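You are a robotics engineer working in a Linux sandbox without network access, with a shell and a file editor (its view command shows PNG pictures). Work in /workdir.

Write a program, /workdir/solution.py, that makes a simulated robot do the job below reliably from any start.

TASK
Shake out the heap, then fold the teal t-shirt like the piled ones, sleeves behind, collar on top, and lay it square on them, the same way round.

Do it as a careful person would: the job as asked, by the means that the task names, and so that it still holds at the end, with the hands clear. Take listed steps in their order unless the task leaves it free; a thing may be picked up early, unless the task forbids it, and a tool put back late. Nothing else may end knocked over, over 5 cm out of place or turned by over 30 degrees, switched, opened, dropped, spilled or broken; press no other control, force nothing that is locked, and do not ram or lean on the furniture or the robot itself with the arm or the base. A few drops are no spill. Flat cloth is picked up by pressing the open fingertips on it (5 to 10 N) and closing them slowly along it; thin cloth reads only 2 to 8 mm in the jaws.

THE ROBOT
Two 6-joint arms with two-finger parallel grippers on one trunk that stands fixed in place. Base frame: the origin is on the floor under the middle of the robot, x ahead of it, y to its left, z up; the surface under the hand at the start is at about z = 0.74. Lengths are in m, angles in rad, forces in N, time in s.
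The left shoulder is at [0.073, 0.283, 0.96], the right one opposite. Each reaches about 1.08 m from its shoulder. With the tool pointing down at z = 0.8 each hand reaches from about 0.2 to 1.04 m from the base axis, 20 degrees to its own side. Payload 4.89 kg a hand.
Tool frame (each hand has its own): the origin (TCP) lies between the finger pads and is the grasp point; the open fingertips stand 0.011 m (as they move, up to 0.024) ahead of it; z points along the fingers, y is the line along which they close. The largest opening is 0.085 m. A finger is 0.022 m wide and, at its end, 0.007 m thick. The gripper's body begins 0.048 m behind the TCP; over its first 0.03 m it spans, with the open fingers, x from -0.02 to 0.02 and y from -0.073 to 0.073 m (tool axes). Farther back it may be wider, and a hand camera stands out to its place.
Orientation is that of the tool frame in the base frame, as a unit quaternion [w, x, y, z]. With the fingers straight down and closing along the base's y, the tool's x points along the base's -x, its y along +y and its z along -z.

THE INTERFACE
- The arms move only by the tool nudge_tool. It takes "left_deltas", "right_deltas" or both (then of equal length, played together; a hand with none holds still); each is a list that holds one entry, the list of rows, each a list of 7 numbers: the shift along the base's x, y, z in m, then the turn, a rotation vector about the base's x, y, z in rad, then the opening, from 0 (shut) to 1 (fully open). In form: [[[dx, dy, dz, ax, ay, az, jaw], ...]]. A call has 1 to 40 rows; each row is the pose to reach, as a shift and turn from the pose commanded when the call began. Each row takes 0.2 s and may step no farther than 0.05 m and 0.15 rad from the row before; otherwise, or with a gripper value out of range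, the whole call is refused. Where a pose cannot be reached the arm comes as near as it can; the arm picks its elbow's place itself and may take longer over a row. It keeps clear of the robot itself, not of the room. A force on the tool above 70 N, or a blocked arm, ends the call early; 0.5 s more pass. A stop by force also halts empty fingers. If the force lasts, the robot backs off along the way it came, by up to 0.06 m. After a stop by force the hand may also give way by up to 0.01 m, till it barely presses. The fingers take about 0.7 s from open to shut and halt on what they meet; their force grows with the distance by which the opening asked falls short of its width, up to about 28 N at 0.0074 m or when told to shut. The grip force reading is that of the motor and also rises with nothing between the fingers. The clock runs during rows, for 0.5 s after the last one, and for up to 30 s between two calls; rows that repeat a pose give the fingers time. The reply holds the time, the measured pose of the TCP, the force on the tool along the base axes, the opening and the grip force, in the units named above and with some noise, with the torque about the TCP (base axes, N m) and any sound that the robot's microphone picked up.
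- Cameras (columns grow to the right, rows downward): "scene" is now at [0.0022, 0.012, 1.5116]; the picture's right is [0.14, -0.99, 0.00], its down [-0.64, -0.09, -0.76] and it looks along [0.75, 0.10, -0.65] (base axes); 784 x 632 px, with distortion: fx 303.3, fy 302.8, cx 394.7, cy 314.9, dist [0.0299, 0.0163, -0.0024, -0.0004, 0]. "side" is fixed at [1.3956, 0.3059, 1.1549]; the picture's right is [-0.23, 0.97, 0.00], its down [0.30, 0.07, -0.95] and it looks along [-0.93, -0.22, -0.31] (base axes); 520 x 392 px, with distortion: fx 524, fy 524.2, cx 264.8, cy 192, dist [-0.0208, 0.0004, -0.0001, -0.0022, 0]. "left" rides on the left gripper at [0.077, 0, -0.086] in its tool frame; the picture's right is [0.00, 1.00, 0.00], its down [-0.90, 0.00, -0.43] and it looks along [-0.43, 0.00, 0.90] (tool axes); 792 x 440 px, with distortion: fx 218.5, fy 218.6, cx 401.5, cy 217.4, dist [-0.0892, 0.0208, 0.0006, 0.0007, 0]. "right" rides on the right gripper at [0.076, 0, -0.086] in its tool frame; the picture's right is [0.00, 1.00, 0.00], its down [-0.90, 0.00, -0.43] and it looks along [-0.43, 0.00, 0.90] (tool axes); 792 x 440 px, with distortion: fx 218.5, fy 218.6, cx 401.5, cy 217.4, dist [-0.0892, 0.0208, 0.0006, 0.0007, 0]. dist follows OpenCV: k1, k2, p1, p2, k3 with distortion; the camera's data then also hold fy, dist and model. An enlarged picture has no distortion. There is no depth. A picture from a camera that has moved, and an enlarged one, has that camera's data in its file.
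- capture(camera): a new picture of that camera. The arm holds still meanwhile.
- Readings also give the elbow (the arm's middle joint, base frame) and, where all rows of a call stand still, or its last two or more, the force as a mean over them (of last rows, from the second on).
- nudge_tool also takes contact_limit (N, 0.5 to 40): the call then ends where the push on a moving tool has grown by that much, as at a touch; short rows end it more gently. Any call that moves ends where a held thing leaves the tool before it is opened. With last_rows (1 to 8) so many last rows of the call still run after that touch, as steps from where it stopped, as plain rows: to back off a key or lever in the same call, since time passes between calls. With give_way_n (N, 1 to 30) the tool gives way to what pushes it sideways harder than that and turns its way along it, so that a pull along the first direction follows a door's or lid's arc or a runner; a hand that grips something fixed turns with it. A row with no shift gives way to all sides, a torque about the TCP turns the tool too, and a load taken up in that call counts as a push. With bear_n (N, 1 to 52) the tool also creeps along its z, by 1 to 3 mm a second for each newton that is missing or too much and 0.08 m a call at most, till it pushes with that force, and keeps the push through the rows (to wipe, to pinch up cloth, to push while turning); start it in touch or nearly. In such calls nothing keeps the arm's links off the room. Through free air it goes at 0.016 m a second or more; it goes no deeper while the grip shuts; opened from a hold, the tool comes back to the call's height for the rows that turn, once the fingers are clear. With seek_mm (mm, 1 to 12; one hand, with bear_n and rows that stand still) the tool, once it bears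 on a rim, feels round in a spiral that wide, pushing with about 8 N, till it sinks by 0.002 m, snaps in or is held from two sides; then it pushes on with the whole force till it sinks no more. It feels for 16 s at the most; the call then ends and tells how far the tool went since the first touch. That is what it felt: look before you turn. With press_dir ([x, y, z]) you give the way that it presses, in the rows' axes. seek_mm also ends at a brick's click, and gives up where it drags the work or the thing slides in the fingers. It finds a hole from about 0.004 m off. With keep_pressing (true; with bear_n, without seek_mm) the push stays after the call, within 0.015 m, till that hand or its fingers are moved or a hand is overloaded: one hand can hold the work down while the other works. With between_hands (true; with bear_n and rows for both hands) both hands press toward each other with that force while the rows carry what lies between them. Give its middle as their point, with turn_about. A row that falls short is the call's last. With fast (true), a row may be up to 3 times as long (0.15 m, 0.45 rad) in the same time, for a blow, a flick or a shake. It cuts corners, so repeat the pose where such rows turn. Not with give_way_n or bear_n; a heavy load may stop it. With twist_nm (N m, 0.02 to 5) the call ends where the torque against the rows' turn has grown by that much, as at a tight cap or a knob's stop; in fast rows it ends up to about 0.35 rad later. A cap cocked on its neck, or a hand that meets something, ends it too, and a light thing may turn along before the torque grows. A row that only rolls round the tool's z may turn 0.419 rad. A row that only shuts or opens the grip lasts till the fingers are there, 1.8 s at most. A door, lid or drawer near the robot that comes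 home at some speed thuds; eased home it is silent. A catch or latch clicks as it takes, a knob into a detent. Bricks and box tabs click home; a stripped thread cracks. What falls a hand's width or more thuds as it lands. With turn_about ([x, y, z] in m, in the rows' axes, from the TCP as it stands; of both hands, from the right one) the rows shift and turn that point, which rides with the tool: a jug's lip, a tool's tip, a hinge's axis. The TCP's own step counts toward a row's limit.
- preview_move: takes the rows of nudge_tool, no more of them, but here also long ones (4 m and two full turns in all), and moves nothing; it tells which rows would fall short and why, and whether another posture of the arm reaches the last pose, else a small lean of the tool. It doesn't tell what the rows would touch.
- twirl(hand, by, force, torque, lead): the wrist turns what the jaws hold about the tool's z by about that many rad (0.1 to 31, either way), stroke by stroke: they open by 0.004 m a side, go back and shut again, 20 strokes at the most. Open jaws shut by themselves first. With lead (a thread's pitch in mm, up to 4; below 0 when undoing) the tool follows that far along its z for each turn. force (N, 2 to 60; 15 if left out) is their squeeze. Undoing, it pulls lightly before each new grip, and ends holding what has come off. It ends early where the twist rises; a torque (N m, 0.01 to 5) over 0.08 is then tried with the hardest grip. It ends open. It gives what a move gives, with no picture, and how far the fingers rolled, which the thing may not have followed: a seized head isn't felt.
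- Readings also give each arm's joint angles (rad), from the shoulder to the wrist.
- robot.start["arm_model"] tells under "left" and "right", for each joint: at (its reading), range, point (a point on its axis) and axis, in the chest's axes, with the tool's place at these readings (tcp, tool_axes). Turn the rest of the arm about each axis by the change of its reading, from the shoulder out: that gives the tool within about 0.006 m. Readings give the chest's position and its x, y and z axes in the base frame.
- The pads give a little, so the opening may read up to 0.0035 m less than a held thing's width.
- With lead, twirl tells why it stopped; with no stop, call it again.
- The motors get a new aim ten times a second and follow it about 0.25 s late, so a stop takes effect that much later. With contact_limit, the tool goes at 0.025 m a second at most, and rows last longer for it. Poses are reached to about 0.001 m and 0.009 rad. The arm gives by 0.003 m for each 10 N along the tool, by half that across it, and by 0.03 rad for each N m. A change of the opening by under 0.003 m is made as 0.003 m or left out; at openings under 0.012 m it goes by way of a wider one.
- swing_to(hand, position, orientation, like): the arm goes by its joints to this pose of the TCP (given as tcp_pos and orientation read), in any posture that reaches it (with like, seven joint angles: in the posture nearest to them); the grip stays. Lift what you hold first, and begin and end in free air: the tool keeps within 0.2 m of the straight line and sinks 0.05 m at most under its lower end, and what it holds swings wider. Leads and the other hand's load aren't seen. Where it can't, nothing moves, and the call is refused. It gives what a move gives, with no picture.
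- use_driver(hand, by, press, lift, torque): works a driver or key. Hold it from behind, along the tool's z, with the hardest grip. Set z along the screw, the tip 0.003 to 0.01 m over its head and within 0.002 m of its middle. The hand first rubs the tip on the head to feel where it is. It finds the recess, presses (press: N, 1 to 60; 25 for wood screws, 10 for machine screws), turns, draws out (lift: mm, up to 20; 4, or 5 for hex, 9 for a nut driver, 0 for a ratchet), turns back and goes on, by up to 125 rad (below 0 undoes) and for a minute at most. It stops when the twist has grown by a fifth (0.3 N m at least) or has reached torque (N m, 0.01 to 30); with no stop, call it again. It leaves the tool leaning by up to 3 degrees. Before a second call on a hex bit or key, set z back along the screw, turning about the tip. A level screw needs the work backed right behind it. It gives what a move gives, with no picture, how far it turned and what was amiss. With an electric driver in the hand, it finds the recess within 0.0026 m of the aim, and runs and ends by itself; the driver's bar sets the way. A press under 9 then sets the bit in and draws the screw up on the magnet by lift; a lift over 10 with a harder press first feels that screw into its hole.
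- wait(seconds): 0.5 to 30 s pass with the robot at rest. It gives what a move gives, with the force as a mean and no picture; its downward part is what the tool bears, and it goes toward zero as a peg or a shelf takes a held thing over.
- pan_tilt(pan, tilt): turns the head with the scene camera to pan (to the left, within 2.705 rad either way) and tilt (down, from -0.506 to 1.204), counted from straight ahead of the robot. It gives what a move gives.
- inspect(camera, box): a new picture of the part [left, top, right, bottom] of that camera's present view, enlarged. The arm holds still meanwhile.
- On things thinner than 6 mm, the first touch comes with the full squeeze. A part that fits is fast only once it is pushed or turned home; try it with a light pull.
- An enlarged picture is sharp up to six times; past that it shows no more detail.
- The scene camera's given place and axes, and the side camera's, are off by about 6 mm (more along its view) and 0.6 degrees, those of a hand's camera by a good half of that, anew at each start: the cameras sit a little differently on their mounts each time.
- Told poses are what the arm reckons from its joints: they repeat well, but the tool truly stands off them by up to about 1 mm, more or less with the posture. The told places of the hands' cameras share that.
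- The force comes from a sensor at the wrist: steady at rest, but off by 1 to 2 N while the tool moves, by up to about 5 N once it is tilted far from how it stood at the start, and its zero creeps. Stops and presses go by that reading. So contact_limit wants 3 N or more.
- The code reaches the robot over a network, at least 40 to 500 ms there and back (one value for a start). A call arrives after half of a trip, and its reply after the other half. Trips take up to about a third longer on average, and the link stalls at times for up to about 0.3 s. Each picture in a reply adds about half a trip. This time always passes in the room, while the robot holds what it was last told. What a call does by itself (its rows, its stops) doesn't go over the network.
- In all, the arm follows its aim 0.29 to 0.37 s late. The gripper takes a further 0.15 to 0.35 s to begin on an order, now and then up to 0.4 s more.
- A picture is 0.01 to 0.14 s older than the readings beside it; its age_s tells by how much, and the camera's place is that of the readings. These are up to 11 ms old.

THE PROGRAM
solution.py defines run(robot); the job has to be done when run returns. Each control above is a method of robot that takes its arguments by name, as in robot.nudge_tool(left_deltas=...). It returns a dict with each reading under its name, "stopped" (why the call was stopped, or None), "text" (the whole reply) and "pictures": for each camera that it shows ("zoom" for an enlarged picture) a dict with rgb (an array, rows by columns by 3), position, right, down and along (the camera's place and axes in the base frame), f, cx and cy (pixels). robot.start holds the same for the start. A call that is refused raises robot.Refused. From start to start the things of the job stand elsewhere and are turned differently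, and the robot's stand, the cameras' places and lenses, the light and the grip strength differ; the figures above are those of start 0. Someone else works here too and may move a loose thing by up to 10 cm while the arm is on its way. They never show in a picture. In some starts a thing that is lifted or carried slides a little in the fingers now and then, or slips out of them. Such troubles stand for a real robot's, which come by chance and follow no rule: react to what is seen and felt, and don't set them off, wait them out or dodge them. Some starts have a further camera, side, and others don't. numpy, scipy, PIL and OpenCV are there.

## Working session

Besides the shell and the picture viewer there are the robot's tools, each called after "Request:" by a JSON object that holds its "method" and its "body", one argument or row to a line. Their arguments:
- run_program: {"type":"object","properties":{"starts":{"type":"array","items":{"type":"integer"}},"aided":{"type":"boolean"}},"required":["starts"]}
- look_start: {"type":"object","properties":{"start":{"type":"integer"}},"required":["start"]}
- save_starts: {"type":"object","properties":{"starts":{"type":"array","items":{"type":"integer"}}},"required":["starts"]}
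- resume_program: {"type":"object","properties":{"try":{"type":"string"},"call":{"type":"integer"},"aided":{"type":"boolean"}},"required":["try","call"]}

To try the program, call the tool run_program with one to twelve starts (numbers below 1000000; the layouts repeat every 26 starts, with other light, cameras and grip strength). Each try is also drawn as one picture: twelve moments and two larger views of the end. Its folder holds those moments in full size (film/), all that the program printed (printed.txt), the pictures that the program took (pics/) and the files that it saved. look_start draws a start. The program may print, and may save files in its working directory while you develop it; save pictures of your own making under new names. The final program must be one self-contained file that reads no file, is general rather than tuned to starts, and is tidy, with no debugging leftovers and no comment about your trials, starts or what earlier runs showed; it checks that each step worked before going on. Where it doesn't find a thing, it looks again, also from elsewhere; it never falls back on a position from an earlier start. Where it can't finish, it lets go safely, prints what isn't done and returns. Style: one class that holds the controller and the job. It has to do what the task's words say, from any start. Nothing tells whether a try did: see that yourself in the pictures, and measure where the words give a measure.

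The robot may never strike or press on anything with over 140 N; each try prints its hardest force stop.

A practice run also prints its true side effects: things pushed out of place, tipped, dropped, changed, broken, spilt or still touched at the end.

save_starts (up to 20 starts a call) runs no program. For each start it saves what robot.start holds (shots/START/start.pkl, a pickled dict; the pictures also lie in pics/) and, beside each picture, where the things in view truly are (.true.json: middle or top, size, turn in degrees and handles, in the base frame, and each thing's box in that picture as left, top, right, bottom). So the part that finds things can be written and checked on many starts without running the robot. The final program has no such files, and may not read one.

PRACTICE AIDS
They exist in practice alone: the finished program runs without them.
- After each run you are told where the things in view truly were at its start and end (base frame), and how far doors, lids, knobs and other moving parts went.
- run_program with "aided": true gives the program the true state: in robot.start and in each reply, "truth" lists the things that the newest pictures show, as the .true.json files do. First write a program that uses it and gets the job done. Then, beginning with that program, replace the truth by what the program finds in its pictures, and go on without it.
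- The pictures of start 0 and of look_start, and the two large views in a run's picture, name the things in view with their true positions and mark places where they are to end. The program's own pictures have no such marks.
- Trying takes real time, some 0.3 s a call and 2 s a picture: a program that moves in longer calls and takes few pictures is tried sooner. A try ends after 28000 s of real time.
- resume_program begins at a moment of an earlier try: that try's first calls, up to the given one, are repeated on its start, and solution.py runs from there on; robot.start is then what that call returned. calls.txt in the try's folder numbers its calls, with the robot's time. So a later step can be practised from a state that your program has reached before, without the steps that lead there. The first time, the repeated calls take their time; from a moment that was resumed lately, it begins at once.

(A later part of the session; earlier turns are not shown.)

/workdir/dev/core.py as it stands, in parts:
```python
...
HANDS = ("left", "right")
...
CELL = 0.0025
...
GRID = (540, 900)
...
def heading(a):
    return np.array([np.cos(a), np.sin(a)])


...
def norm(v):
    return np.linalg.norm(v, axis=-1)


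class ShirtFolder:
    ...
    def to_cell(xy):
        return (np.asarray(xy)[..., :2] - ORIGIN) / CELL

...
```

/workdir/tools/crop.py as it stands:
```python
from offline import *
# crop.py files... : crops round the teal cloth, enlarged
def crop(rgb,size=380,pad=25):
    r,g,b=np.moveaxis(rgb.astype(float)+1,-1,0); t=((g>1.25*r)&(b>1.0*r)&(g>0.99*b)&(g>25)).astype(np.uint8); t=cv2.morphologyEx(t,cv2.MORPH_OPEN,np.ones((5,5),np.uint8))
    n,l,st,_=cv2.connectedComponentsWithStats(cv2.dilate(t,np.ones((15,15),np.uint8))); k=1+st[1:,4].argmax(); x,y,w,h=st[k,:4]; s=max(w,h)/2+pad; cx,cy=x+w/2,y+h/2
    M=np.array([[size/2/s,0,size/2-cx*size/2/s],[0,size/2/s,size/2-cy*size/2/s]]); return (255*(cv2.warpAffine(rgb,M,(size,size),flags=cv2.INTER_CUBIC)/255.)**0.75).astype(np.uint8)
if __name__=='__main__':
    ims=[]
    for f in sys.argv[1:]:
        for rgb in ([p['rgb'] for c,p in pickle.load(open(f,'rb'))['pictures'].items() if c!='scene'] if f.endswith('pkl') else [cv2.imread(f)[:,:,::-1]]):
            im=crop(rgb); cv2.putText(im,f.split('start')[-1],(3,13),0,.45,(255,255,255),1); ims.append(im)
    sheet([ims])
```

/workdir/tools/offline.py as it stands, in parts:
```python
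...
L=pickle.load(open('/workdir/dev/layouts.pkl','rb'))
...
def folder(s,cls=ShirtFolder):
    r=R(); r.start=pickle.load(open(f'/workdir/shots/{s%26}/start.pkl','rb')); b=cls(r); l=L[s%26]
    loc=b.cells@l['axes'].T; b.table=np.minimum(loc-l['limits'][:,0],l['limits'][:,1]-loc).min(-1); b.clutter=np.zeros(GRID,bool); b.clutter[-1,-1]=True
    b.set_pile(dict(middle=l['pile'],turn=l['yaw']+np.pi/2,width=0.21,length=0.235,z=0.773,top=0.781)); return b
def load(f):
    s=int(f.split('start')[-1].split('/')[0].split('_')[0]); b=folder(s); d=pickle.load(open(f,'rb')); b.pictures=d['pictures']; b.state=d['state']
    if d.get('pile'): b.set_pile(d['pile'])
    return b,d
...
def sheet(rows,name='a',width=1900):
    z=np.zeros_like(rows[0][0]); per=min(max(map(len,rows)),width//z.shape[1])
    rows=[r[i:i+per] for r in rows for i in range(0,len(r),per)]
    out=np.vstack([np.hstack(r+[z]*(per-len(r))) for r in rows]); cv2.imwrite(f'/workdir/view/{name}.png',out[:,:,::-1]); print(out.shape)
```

View /workdir/view/a.png

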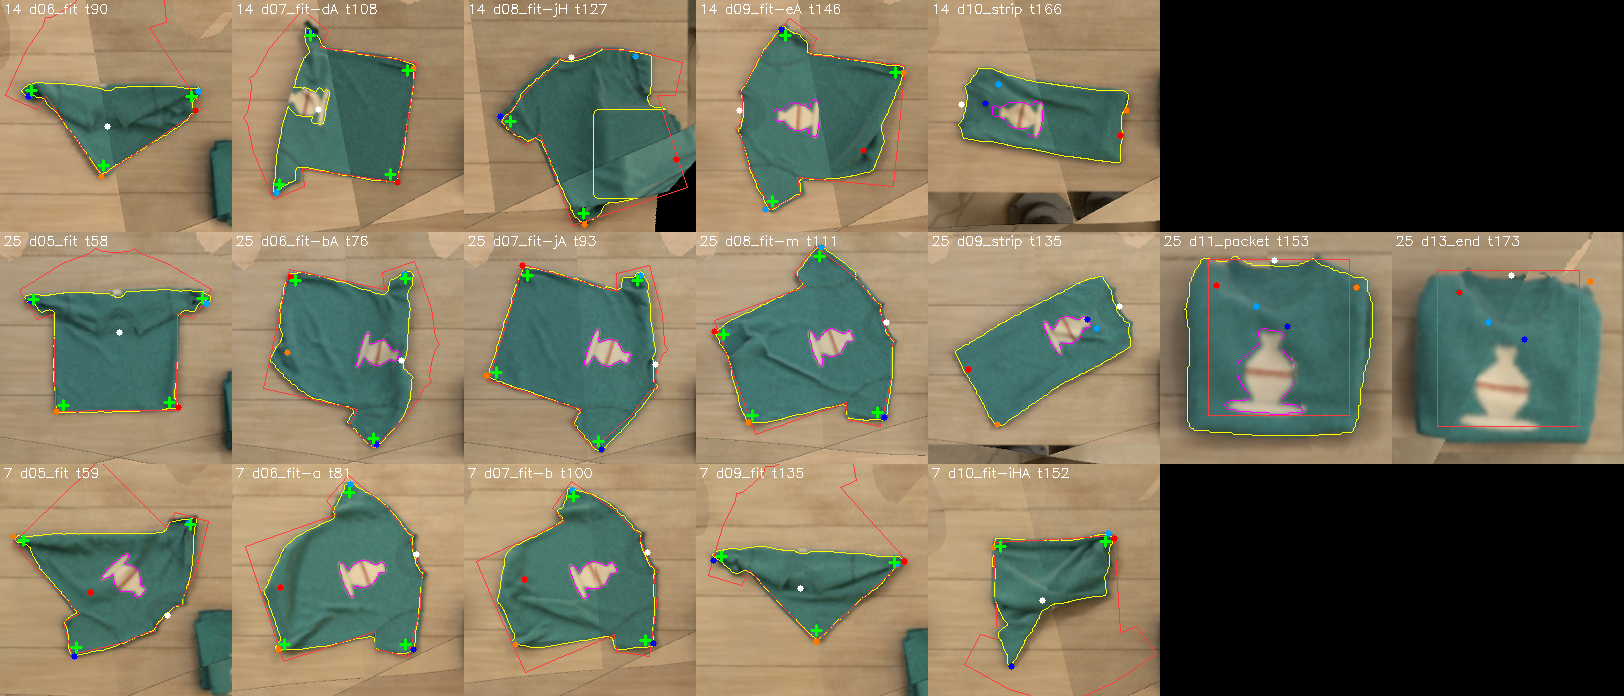

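```bash
cd /workdir/tools; cat > lay2.py <<'E'
from offline import *
ims=[]
for n in range(26):
    b=folder(n); l=L[n]
    im=np.full((*GRID,3),40,np.uint8); im[b.table>0]=(190,160,120); im[b.off_pile<0]=(40,130,120)
    px=lambda p:tuple(np.round(b.to_cell(np.array(p))[::-1]).astype(int).tolist())
    for h,c in zip(HANDS,[(255,60,60),(60,60,255)]):
        for r in (0.33,0.9,1.0): cv2.circle(im,px(b.arms[h]['base']),int(r/CELL),c,2)
    cv2.circle(im,px(l['heap']),30,(20,90,80),-1)
    p=b.pile; cv2.arrowedLine(im,px(p['middle']),px(p['middle']+0.15*heading(p['turn'])),(255,255,255),5)
    im=cv2.resize(im[::-1,::-1],None,fx=0.4,fy=0.4,interpolation=cv2.INTER_AREA); cv2.putText(im,str(n),(3,15),0,.6,(255,255,255),2); ims.append(im)
    print(n,l['pile'],round(np.degrees(p['turn'])),[round(float(norm(p['middle']-b.arms[h]['base'][:2])),2) for h in HANDS],l['heap'])
print(b.arms)
sheet([ims])
E
python lay2.py
```

```text
0 [ 0.67  -0.169] 5 [0.85, 0.66] [0.842 0.139]
1 [ 0.499 -0.09 ] -45 [0.67, 0.55] [0.8   0.008]
2 [ 0.472 -0.213] -7 [0.76, 0.46] [0.704 0.087]
3 [ 0.503 -0.217] 4 [0.78, 0.49] [0.72  0.069]
4 [ 0.616 -0.156] -1 [0.8, 0.62] [0.789 0.15 ]
5 [0.411 0.134] -4 [0.45, 0.66] [0.584 0.431]
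6 [0.53  0.075] -42 [0.58, 0.68] [0.858 0.183]
7 [ 0.545 -0.252] 5 [0.83, 0.51] [0.669 0.031]
8 [ 0.603 -0.318] -5 [0.92, 0.55] [ 0.772 -0.028]
9 [ 0.693 -0.492] -12 [1.11, 0.64] [ 0.876 -0.23 ]
10 [ 0.663 -0.155] -5 [0.83, 0.66] [0.677 0.144]
11 [0.56  0.055] -41 [0.62, 0.69] [0.862 0.183]
12 [ 0.532 -0.268] 1 [0.83, 0.5] [0.675 0.028]
13 [ 0.511 -0.201] -6 [0.77, 0.5] [0.698 0.087]
14 [ 0.58  -0.268] 1 [0.86, 0.54] [0.77  0.038]
15 [ 0.512 -0.317] -1 [0.86, 0.46] [ 0.732 -0.02 ]
16 [ 0.572 -0.2  ] 7 [0.8, 0.56] [0.78 0.07]
17 [0.567 0.131] -47 [0.58, 0.75] [0.851 0.168]
18 [ 0.56  -0.256] 6 [0.84, 0.53] [0.728 0.027]
19 [ 0.568 -0.271] 1 [0.86, 0.53] [0.775 0.026]
20 [ 0.564 -0.357] 8 [0.93, 0.51] [ 0.74  -0.085]
21 [ 0.567 -0.266] 8 [0.85, 0.53] [0.737 0.041]
22 [ 0.565 -0.272] 5 [0.86, 0.53] [0.678 0.058]
23 [ 0.425 -0.207] -87 [0.73, 0.42] [ 0.72  -0.407]
24 [ 0.522 -0.213] -4 [0.78, 0.51] [0.617 0.076]
25 [ 0.551 -0.393] 2 [0.95, 0.49] [ 0.778 -0.118]
{'left': {'base': array([0.06, 0.42, 0.96]), 'upper': 0.4250094466652984, 'fore': 0.3920673431968939, 'offset': -0.13398653000000002, 'wrist': 0.09998283000000005, 'tool': 0.24205994999999997}, 'right': {'base': array([ 0.06, -0.42,  0.96]), 'upper': 0.4249920532248816, 'fore': 0.39196848068018114, 'offset': 0.13393151999999997, 'wrist': 0.10003224000000001, 'tool': 0.24208701}}
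(1296, 1800, 3)
```

View /workdir/view/a.png

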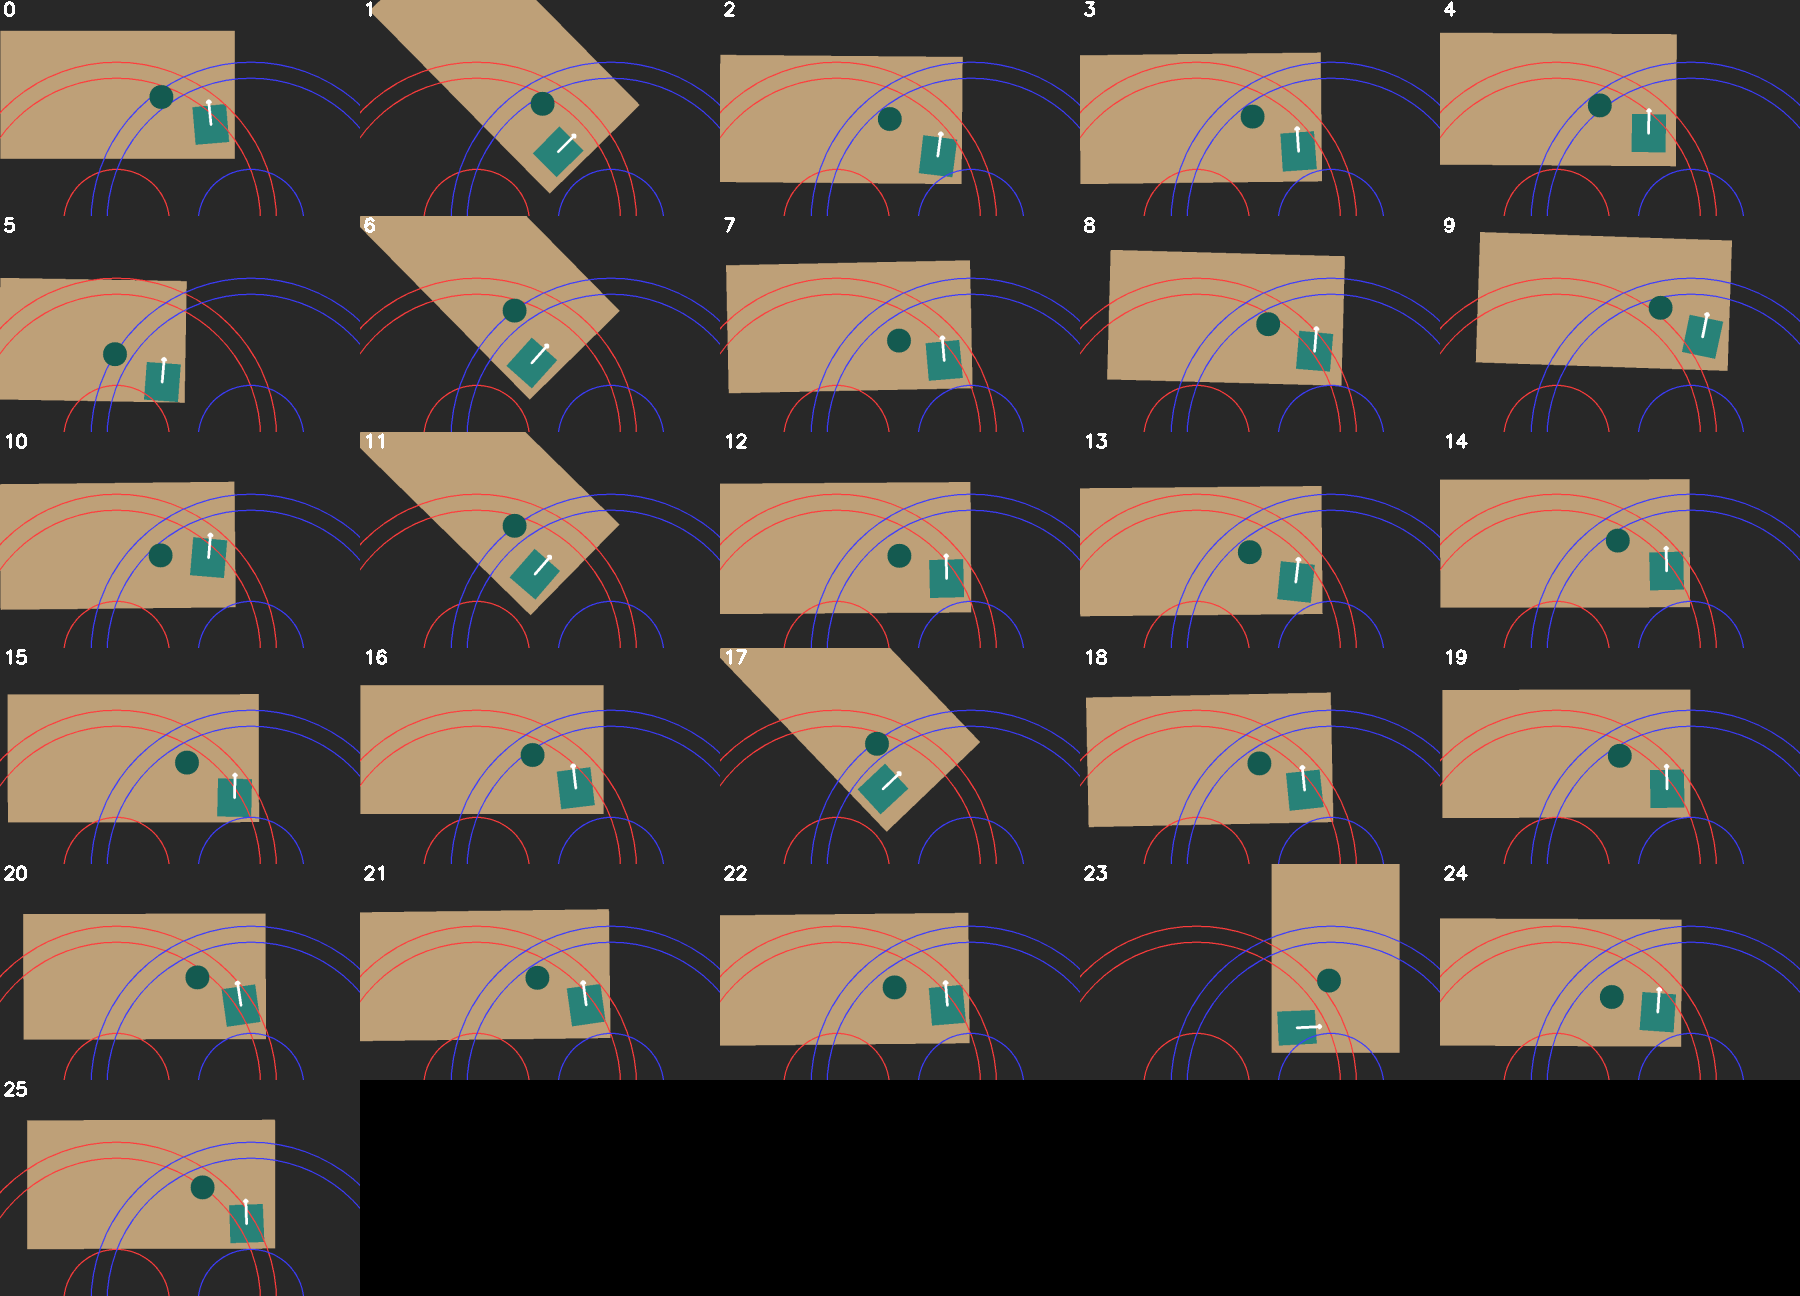

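```bash
cd /workdir; python - <<'E'
import json
for n in range(0,26,3):
    t=json.load(open(f'shots/{n}/pics/000_scene.true.json'))
    if n==0: print(json.dumps(t)[:2500])
    print(n,[(x['name'],x.get('size'),x.get('turn',x.get('turn_deg'))) for x in t['things'] if 'pile' in x['name'] or 'fold' in x['name']])
E
grep -h "truth" runs/006_start25/log.txt | tail -5; cd tools; python crop.py ../runs/006_start25/d02_pile.pkl ../runs/006_start25/d13_end.pkl ../runs/006_start25/d11_packet.pkl ../runs/006_start25/c1*side.png
```

```text
{"time_s": 0.0, "things": [{"name": "teal t-shirt", "centre": [0.842, 0.139, 0.775], "corners": [[0.759, 0.238, 0.743], [0.817, 0.028, 0.749], [0.928, 0.051, 0.744], [0.905, 0.209, 0.75]], "top_z": 0.869, "own_corners": [[0.767, 0.169, 0.742], [0.849, 0.164, 0.741], [0.829, 0.04, 0.741], [0.807, 0.227, 0.743]], "lies_open": 0.18, "neck": [0.915, 0.062, 0.742], "box": [361, 291, 422, 341]}, {"name": "folded teal t-shirt", "centre": [0.67, -0.169, 0.771], "size": [0.215, 0.244, 0.021], "yaw": -85.0, "tilt": 0, "foot_top_z": [0.761, 0.781], "box": [445, 335, 519, 394]}, {"name": "folded teal t-shirt", "centre": [0.683, -0.161, 0.75], "size": [0.215, 0.244, 0.021], "yaw": -88.0, "tilt": 0, "foot_top_z": [0.738, 0.762], "box": [443, 338, 514, 396]}]}
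0 [('folded teal t-shirt', [0.215, 0.244, 0.021], None), ('folded teal t-shirt', [0.215, 0.244, 0.021], None)]
3 [('folded teal t-shirt', [0.215, 0.244, 0.021], None), ('folded teal t-shirt', [0.215, 0.244, 0.021], None)]
6 [('folded teal t-shirt', [0.215, 0.244, 0.021], None), ('folded teal t-shirt', [0.215, 0.244, 0.021], None)]
9 [('folded teal t-shirt', [0.215, 0.244, 0.021], None), ('folded teal t-shirt', [0.215, 0.244, 0.021], None)]
12 [('folded teal t-shirt', [0.215, 0.244, 0.021], None), ('folded teal t-shirt', [0.215, 0.244, 0.021], None)]
15 [('folded teal t-shirt', [0.215, 0.244, 0.021], None), ('folded teal t-shirt', [0.215, 0.244, 0.021], None)]
18 [('folded teal t-shirt', [0.215, 0.244, 0.021], None), ('folded teal t-shirt', [0.215, 0.244, 0.021], None)]
21 [('folded teal t-shirt', [0.215, 0.244, 0.021], None), ('folded teal t-shirt', [0.215, 0.244, 0.021], None)]
24 [('folded teal t-shirt', [0.215, 0.244, 0.021], None), ('folded teal t-shirt', [0.215, 0.244, 0.021], None)]
   truth strip open 0.63 [[0.615, 0.258, 0.742], [0.46, 0.178, 0.742], [0.757, -0.08, 0.754], [0.731, -0.104, 0.743]] [0.794, -0.17, 0.742] top 0.763
   truth hang open 0.11 [[0.836, 0.278, 0.814], [0.825, 0.106, 0.807], [0.842, 0.175, 0.879], [0.863, 0.221, 0.852]] [0.878, 0.203, 0.799] top 1.043
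   truth packet open 0.35 [[0.754, 0.289, 0.75], [0.75, 0.09, 0.742], [0.695, 0.188, 0.746], [0.724, 0.232, 0.757]] [0.789, 0.207, 0.742] top 0.78
   truth hang open 0.1 [[0.726, -0.327, 0.866], [0.74, -0.491, 0.85], [0.709, -0.415, 0.938], [0.714, -0.37, 0.903]] [0.734, -0.391, 0.851] top 1.087
   truth end open 0.33 [[0.628, -0.322, 0.796], [0.644, -0.508, 0.782], [0.561, -0.414, 0.787], [0.585, -0.363, 0.799]] [0.653, -0.395, 0.787] top 0.814
(760, 1900, 3)
```

View /workdir/view/a.png

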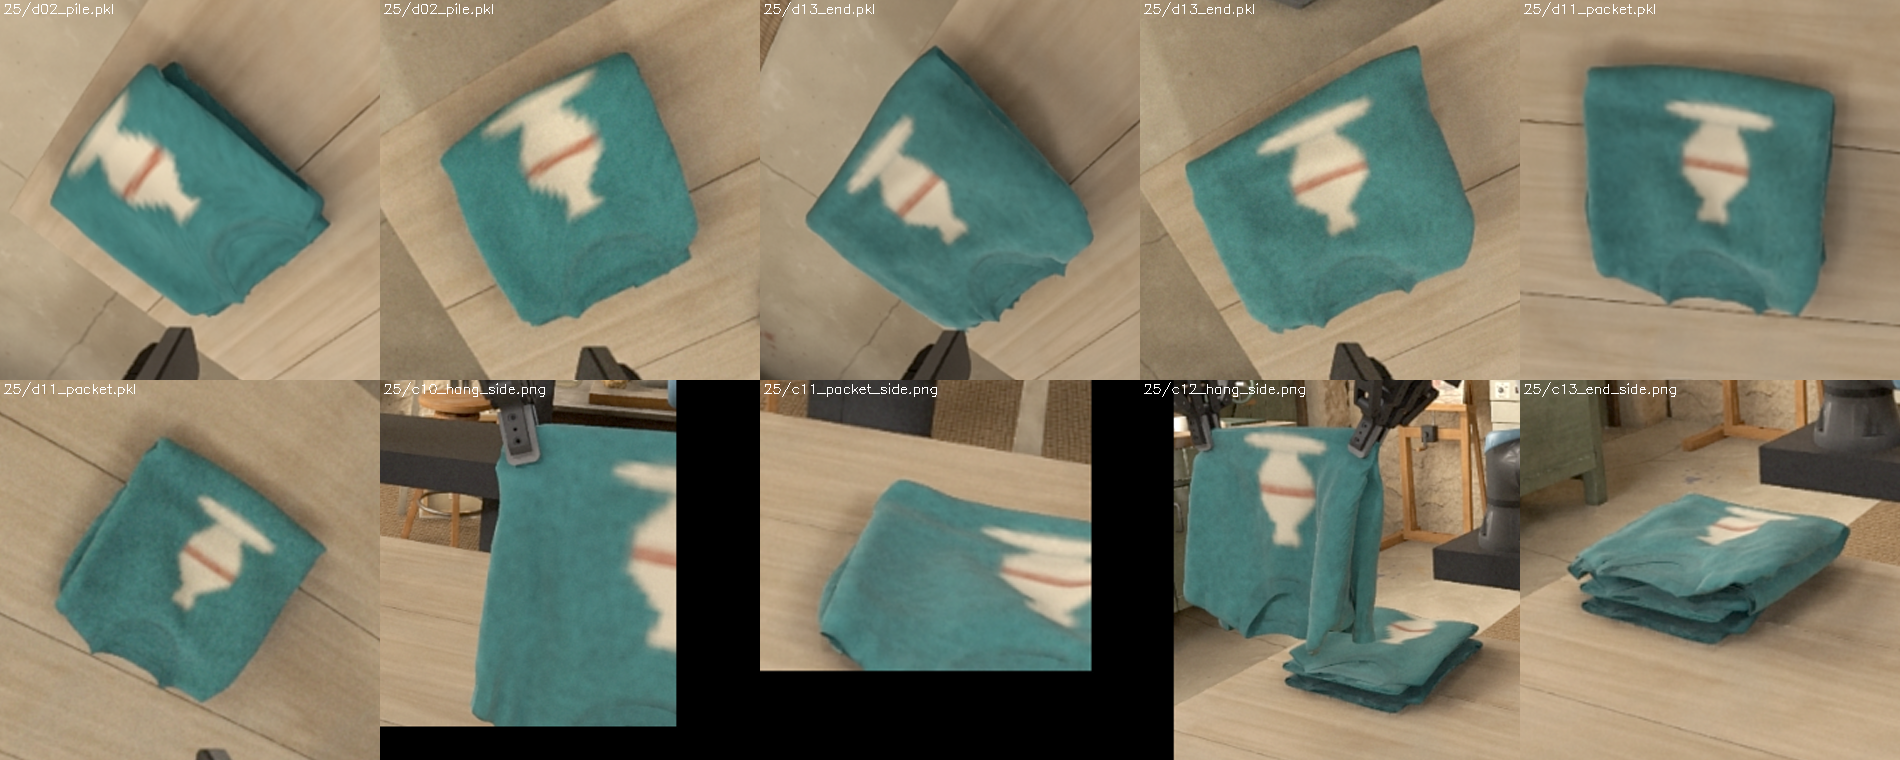

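```bash
cd /workdir/tools; grep -c "left the tool" ../runs/00[456]*/log.txt | grep -v ":0"; cat > t_moved.py <<'E'
from offline import *
import json
for r in sorted(glob.glob('/workdir/runs/00[56]_*')):
    s=int(r.split('start')[-1]); t0=json.load(open(f'/workdir/shots/{s}/pics/000_scene.true.json'))['things']
    p0=np.array([t['centre'] for t in t0 if t['name'].startswith('folded')][0]); h0=np.array(t0[0]['centre'])
    out=[]
    for f in sorted(glob.glob(r+'/d*.pkl')):
        d=pickle.load(open(f,'rb')); T=d['truth'] or []
        p=[t['centre'] for t in T if t['name'].startswith('folded')]
        h=[t['centre'] for t in T if t['name']=='teal t-shirt']
        out.append(f"{norm(np.array(p[0])-p0)*1000:.0f}" if p else '-')
        if d['name'] in('survey','pile') and h: out[-1]+=f"/h{norm(np.array(h[0])-h0)*1000:.0f}"
    print(r[-12:],' '.join(out))
E
python t_moved.py; grep -h -B1 "left the tool" ../runs/00[56]*/log.txt | cut -c1-220 | head -40; grep -h "trouble" ../runs/00[56]*/log.txt | cut -c1-100 | sort | uniq -c
```

```text
../runs/005_start0/log.txt:2
../runs/006_start22/log.txt:2
s/005_start0 0/h0 0/h0 0 0 - 26 0 2
s/005_start1 0/h0 0/h0 - - 23 0 - 23 -
/005_start12 0/h0 0/h0 0 - 23 - - - 42
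/005_start13 0/h0 0/h0 - - 23 - - - 0
/005_start19 0/h0 0/h0 0 - 23 - 0
s/005_start2 0/h0 0/h0 - - 23 - - - - - - - -
/005_start20 0/h0 0/h0 0 - 27 - - - -
/005_start22 0/h0 0/h0 0 - 25 - - - 0
/005_start23 0/h0 0/h0 - 24 24 - - - 28 28
s/005_start3 0/h0 0/h0 - - 25 - - - - -
s/005_start5 0/h0 0/h0 0 23 23 - 0
s/005_start9 0/h0 0/h0 0 - 23 - - - - - -
/006_start12 0/h0 1/h0 - 23 - - - - - 23 - -
/006_start14 0/h0 0/h0 - 23 - - - - - -
/006_start15 0/h0 1/h0 - 23 - - 23 - - - 23
/006_start18 0/h0 0/h0 - 26 -
/006_start19 0/h0 0/h0 - 23 - - - - - - - - -
/006_start20 0/h0 0/h0 - 27 - - - - 27 -
/006_start21 0/h0 0/h0 - 27 - - 0 - 30 -
/006_start22 0/h0 0/h0 -
/006_start24 0/h0 1/h0 - 23 - - - - - - -
/006_start25 0/h0 0/h0 - 23 - - - - - - 2
s/006_start7 0/h0 0/h0 - 25 - - - - - -
s/006_start8 0/h0 0/h0 - 23 - - - - 23 - -
  [14] nudge n=18  cpu 0.0 real 23 t=13.6 l [0.74, 0.054, 1.034] w0.0 F[0, 0, 1] | r [0.598, -0.311, 1.141] w0.0853 F[0, 0, 0]
      ! stopped in row 4 (left hand): the held thing left the tool; the commanded pose is now the measured one
 ('trouble', RuntimeError('stopped in row 4 (left hand): the held thing left the tool; the commanded pose is now the measured one'))
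--
  [23] nudge n=24  cpu 0.1 real 82 t=35.2 l [0.607, 0.475, 1.14] w0.0853 F[0, 0, 1] | r [0.65, 0.269, 1.332] w0.0 F[-2, 0, 1]
      ! stopped in row 14 (right hand): the held thing left the tool; the commanded pose is now the measured one
 ('trouble', RuntimeError('stopped in row 14 (right hand): the held thing left the tool; the commanded pose is now the measured one'))
     27  ('trouble', RuntimeError('a hand could not reach its place'))
      1  ('trouble', RuntimeError('stopped in row 14 (right hand): the held thing left the tool; the command
      1  ('trouble', RuntimeError('stopped in row 28 (right hand): the force on the tool passed its limit at
      1  ('trouble', RuntimeError('stopped in row 32 (right hand): the force on the tool passed its limit at
      1  ('trouble', RuntimeError('stopped in row 4 (left hand): the held thing left the tool; the commanded
      1  ('trouble', RuntimeError('stopped in row 9 (left hand): the arm was blocked (arm near the other arm
     21  ('trouble', RuntimeError('the left hand holds no cloth'))
```

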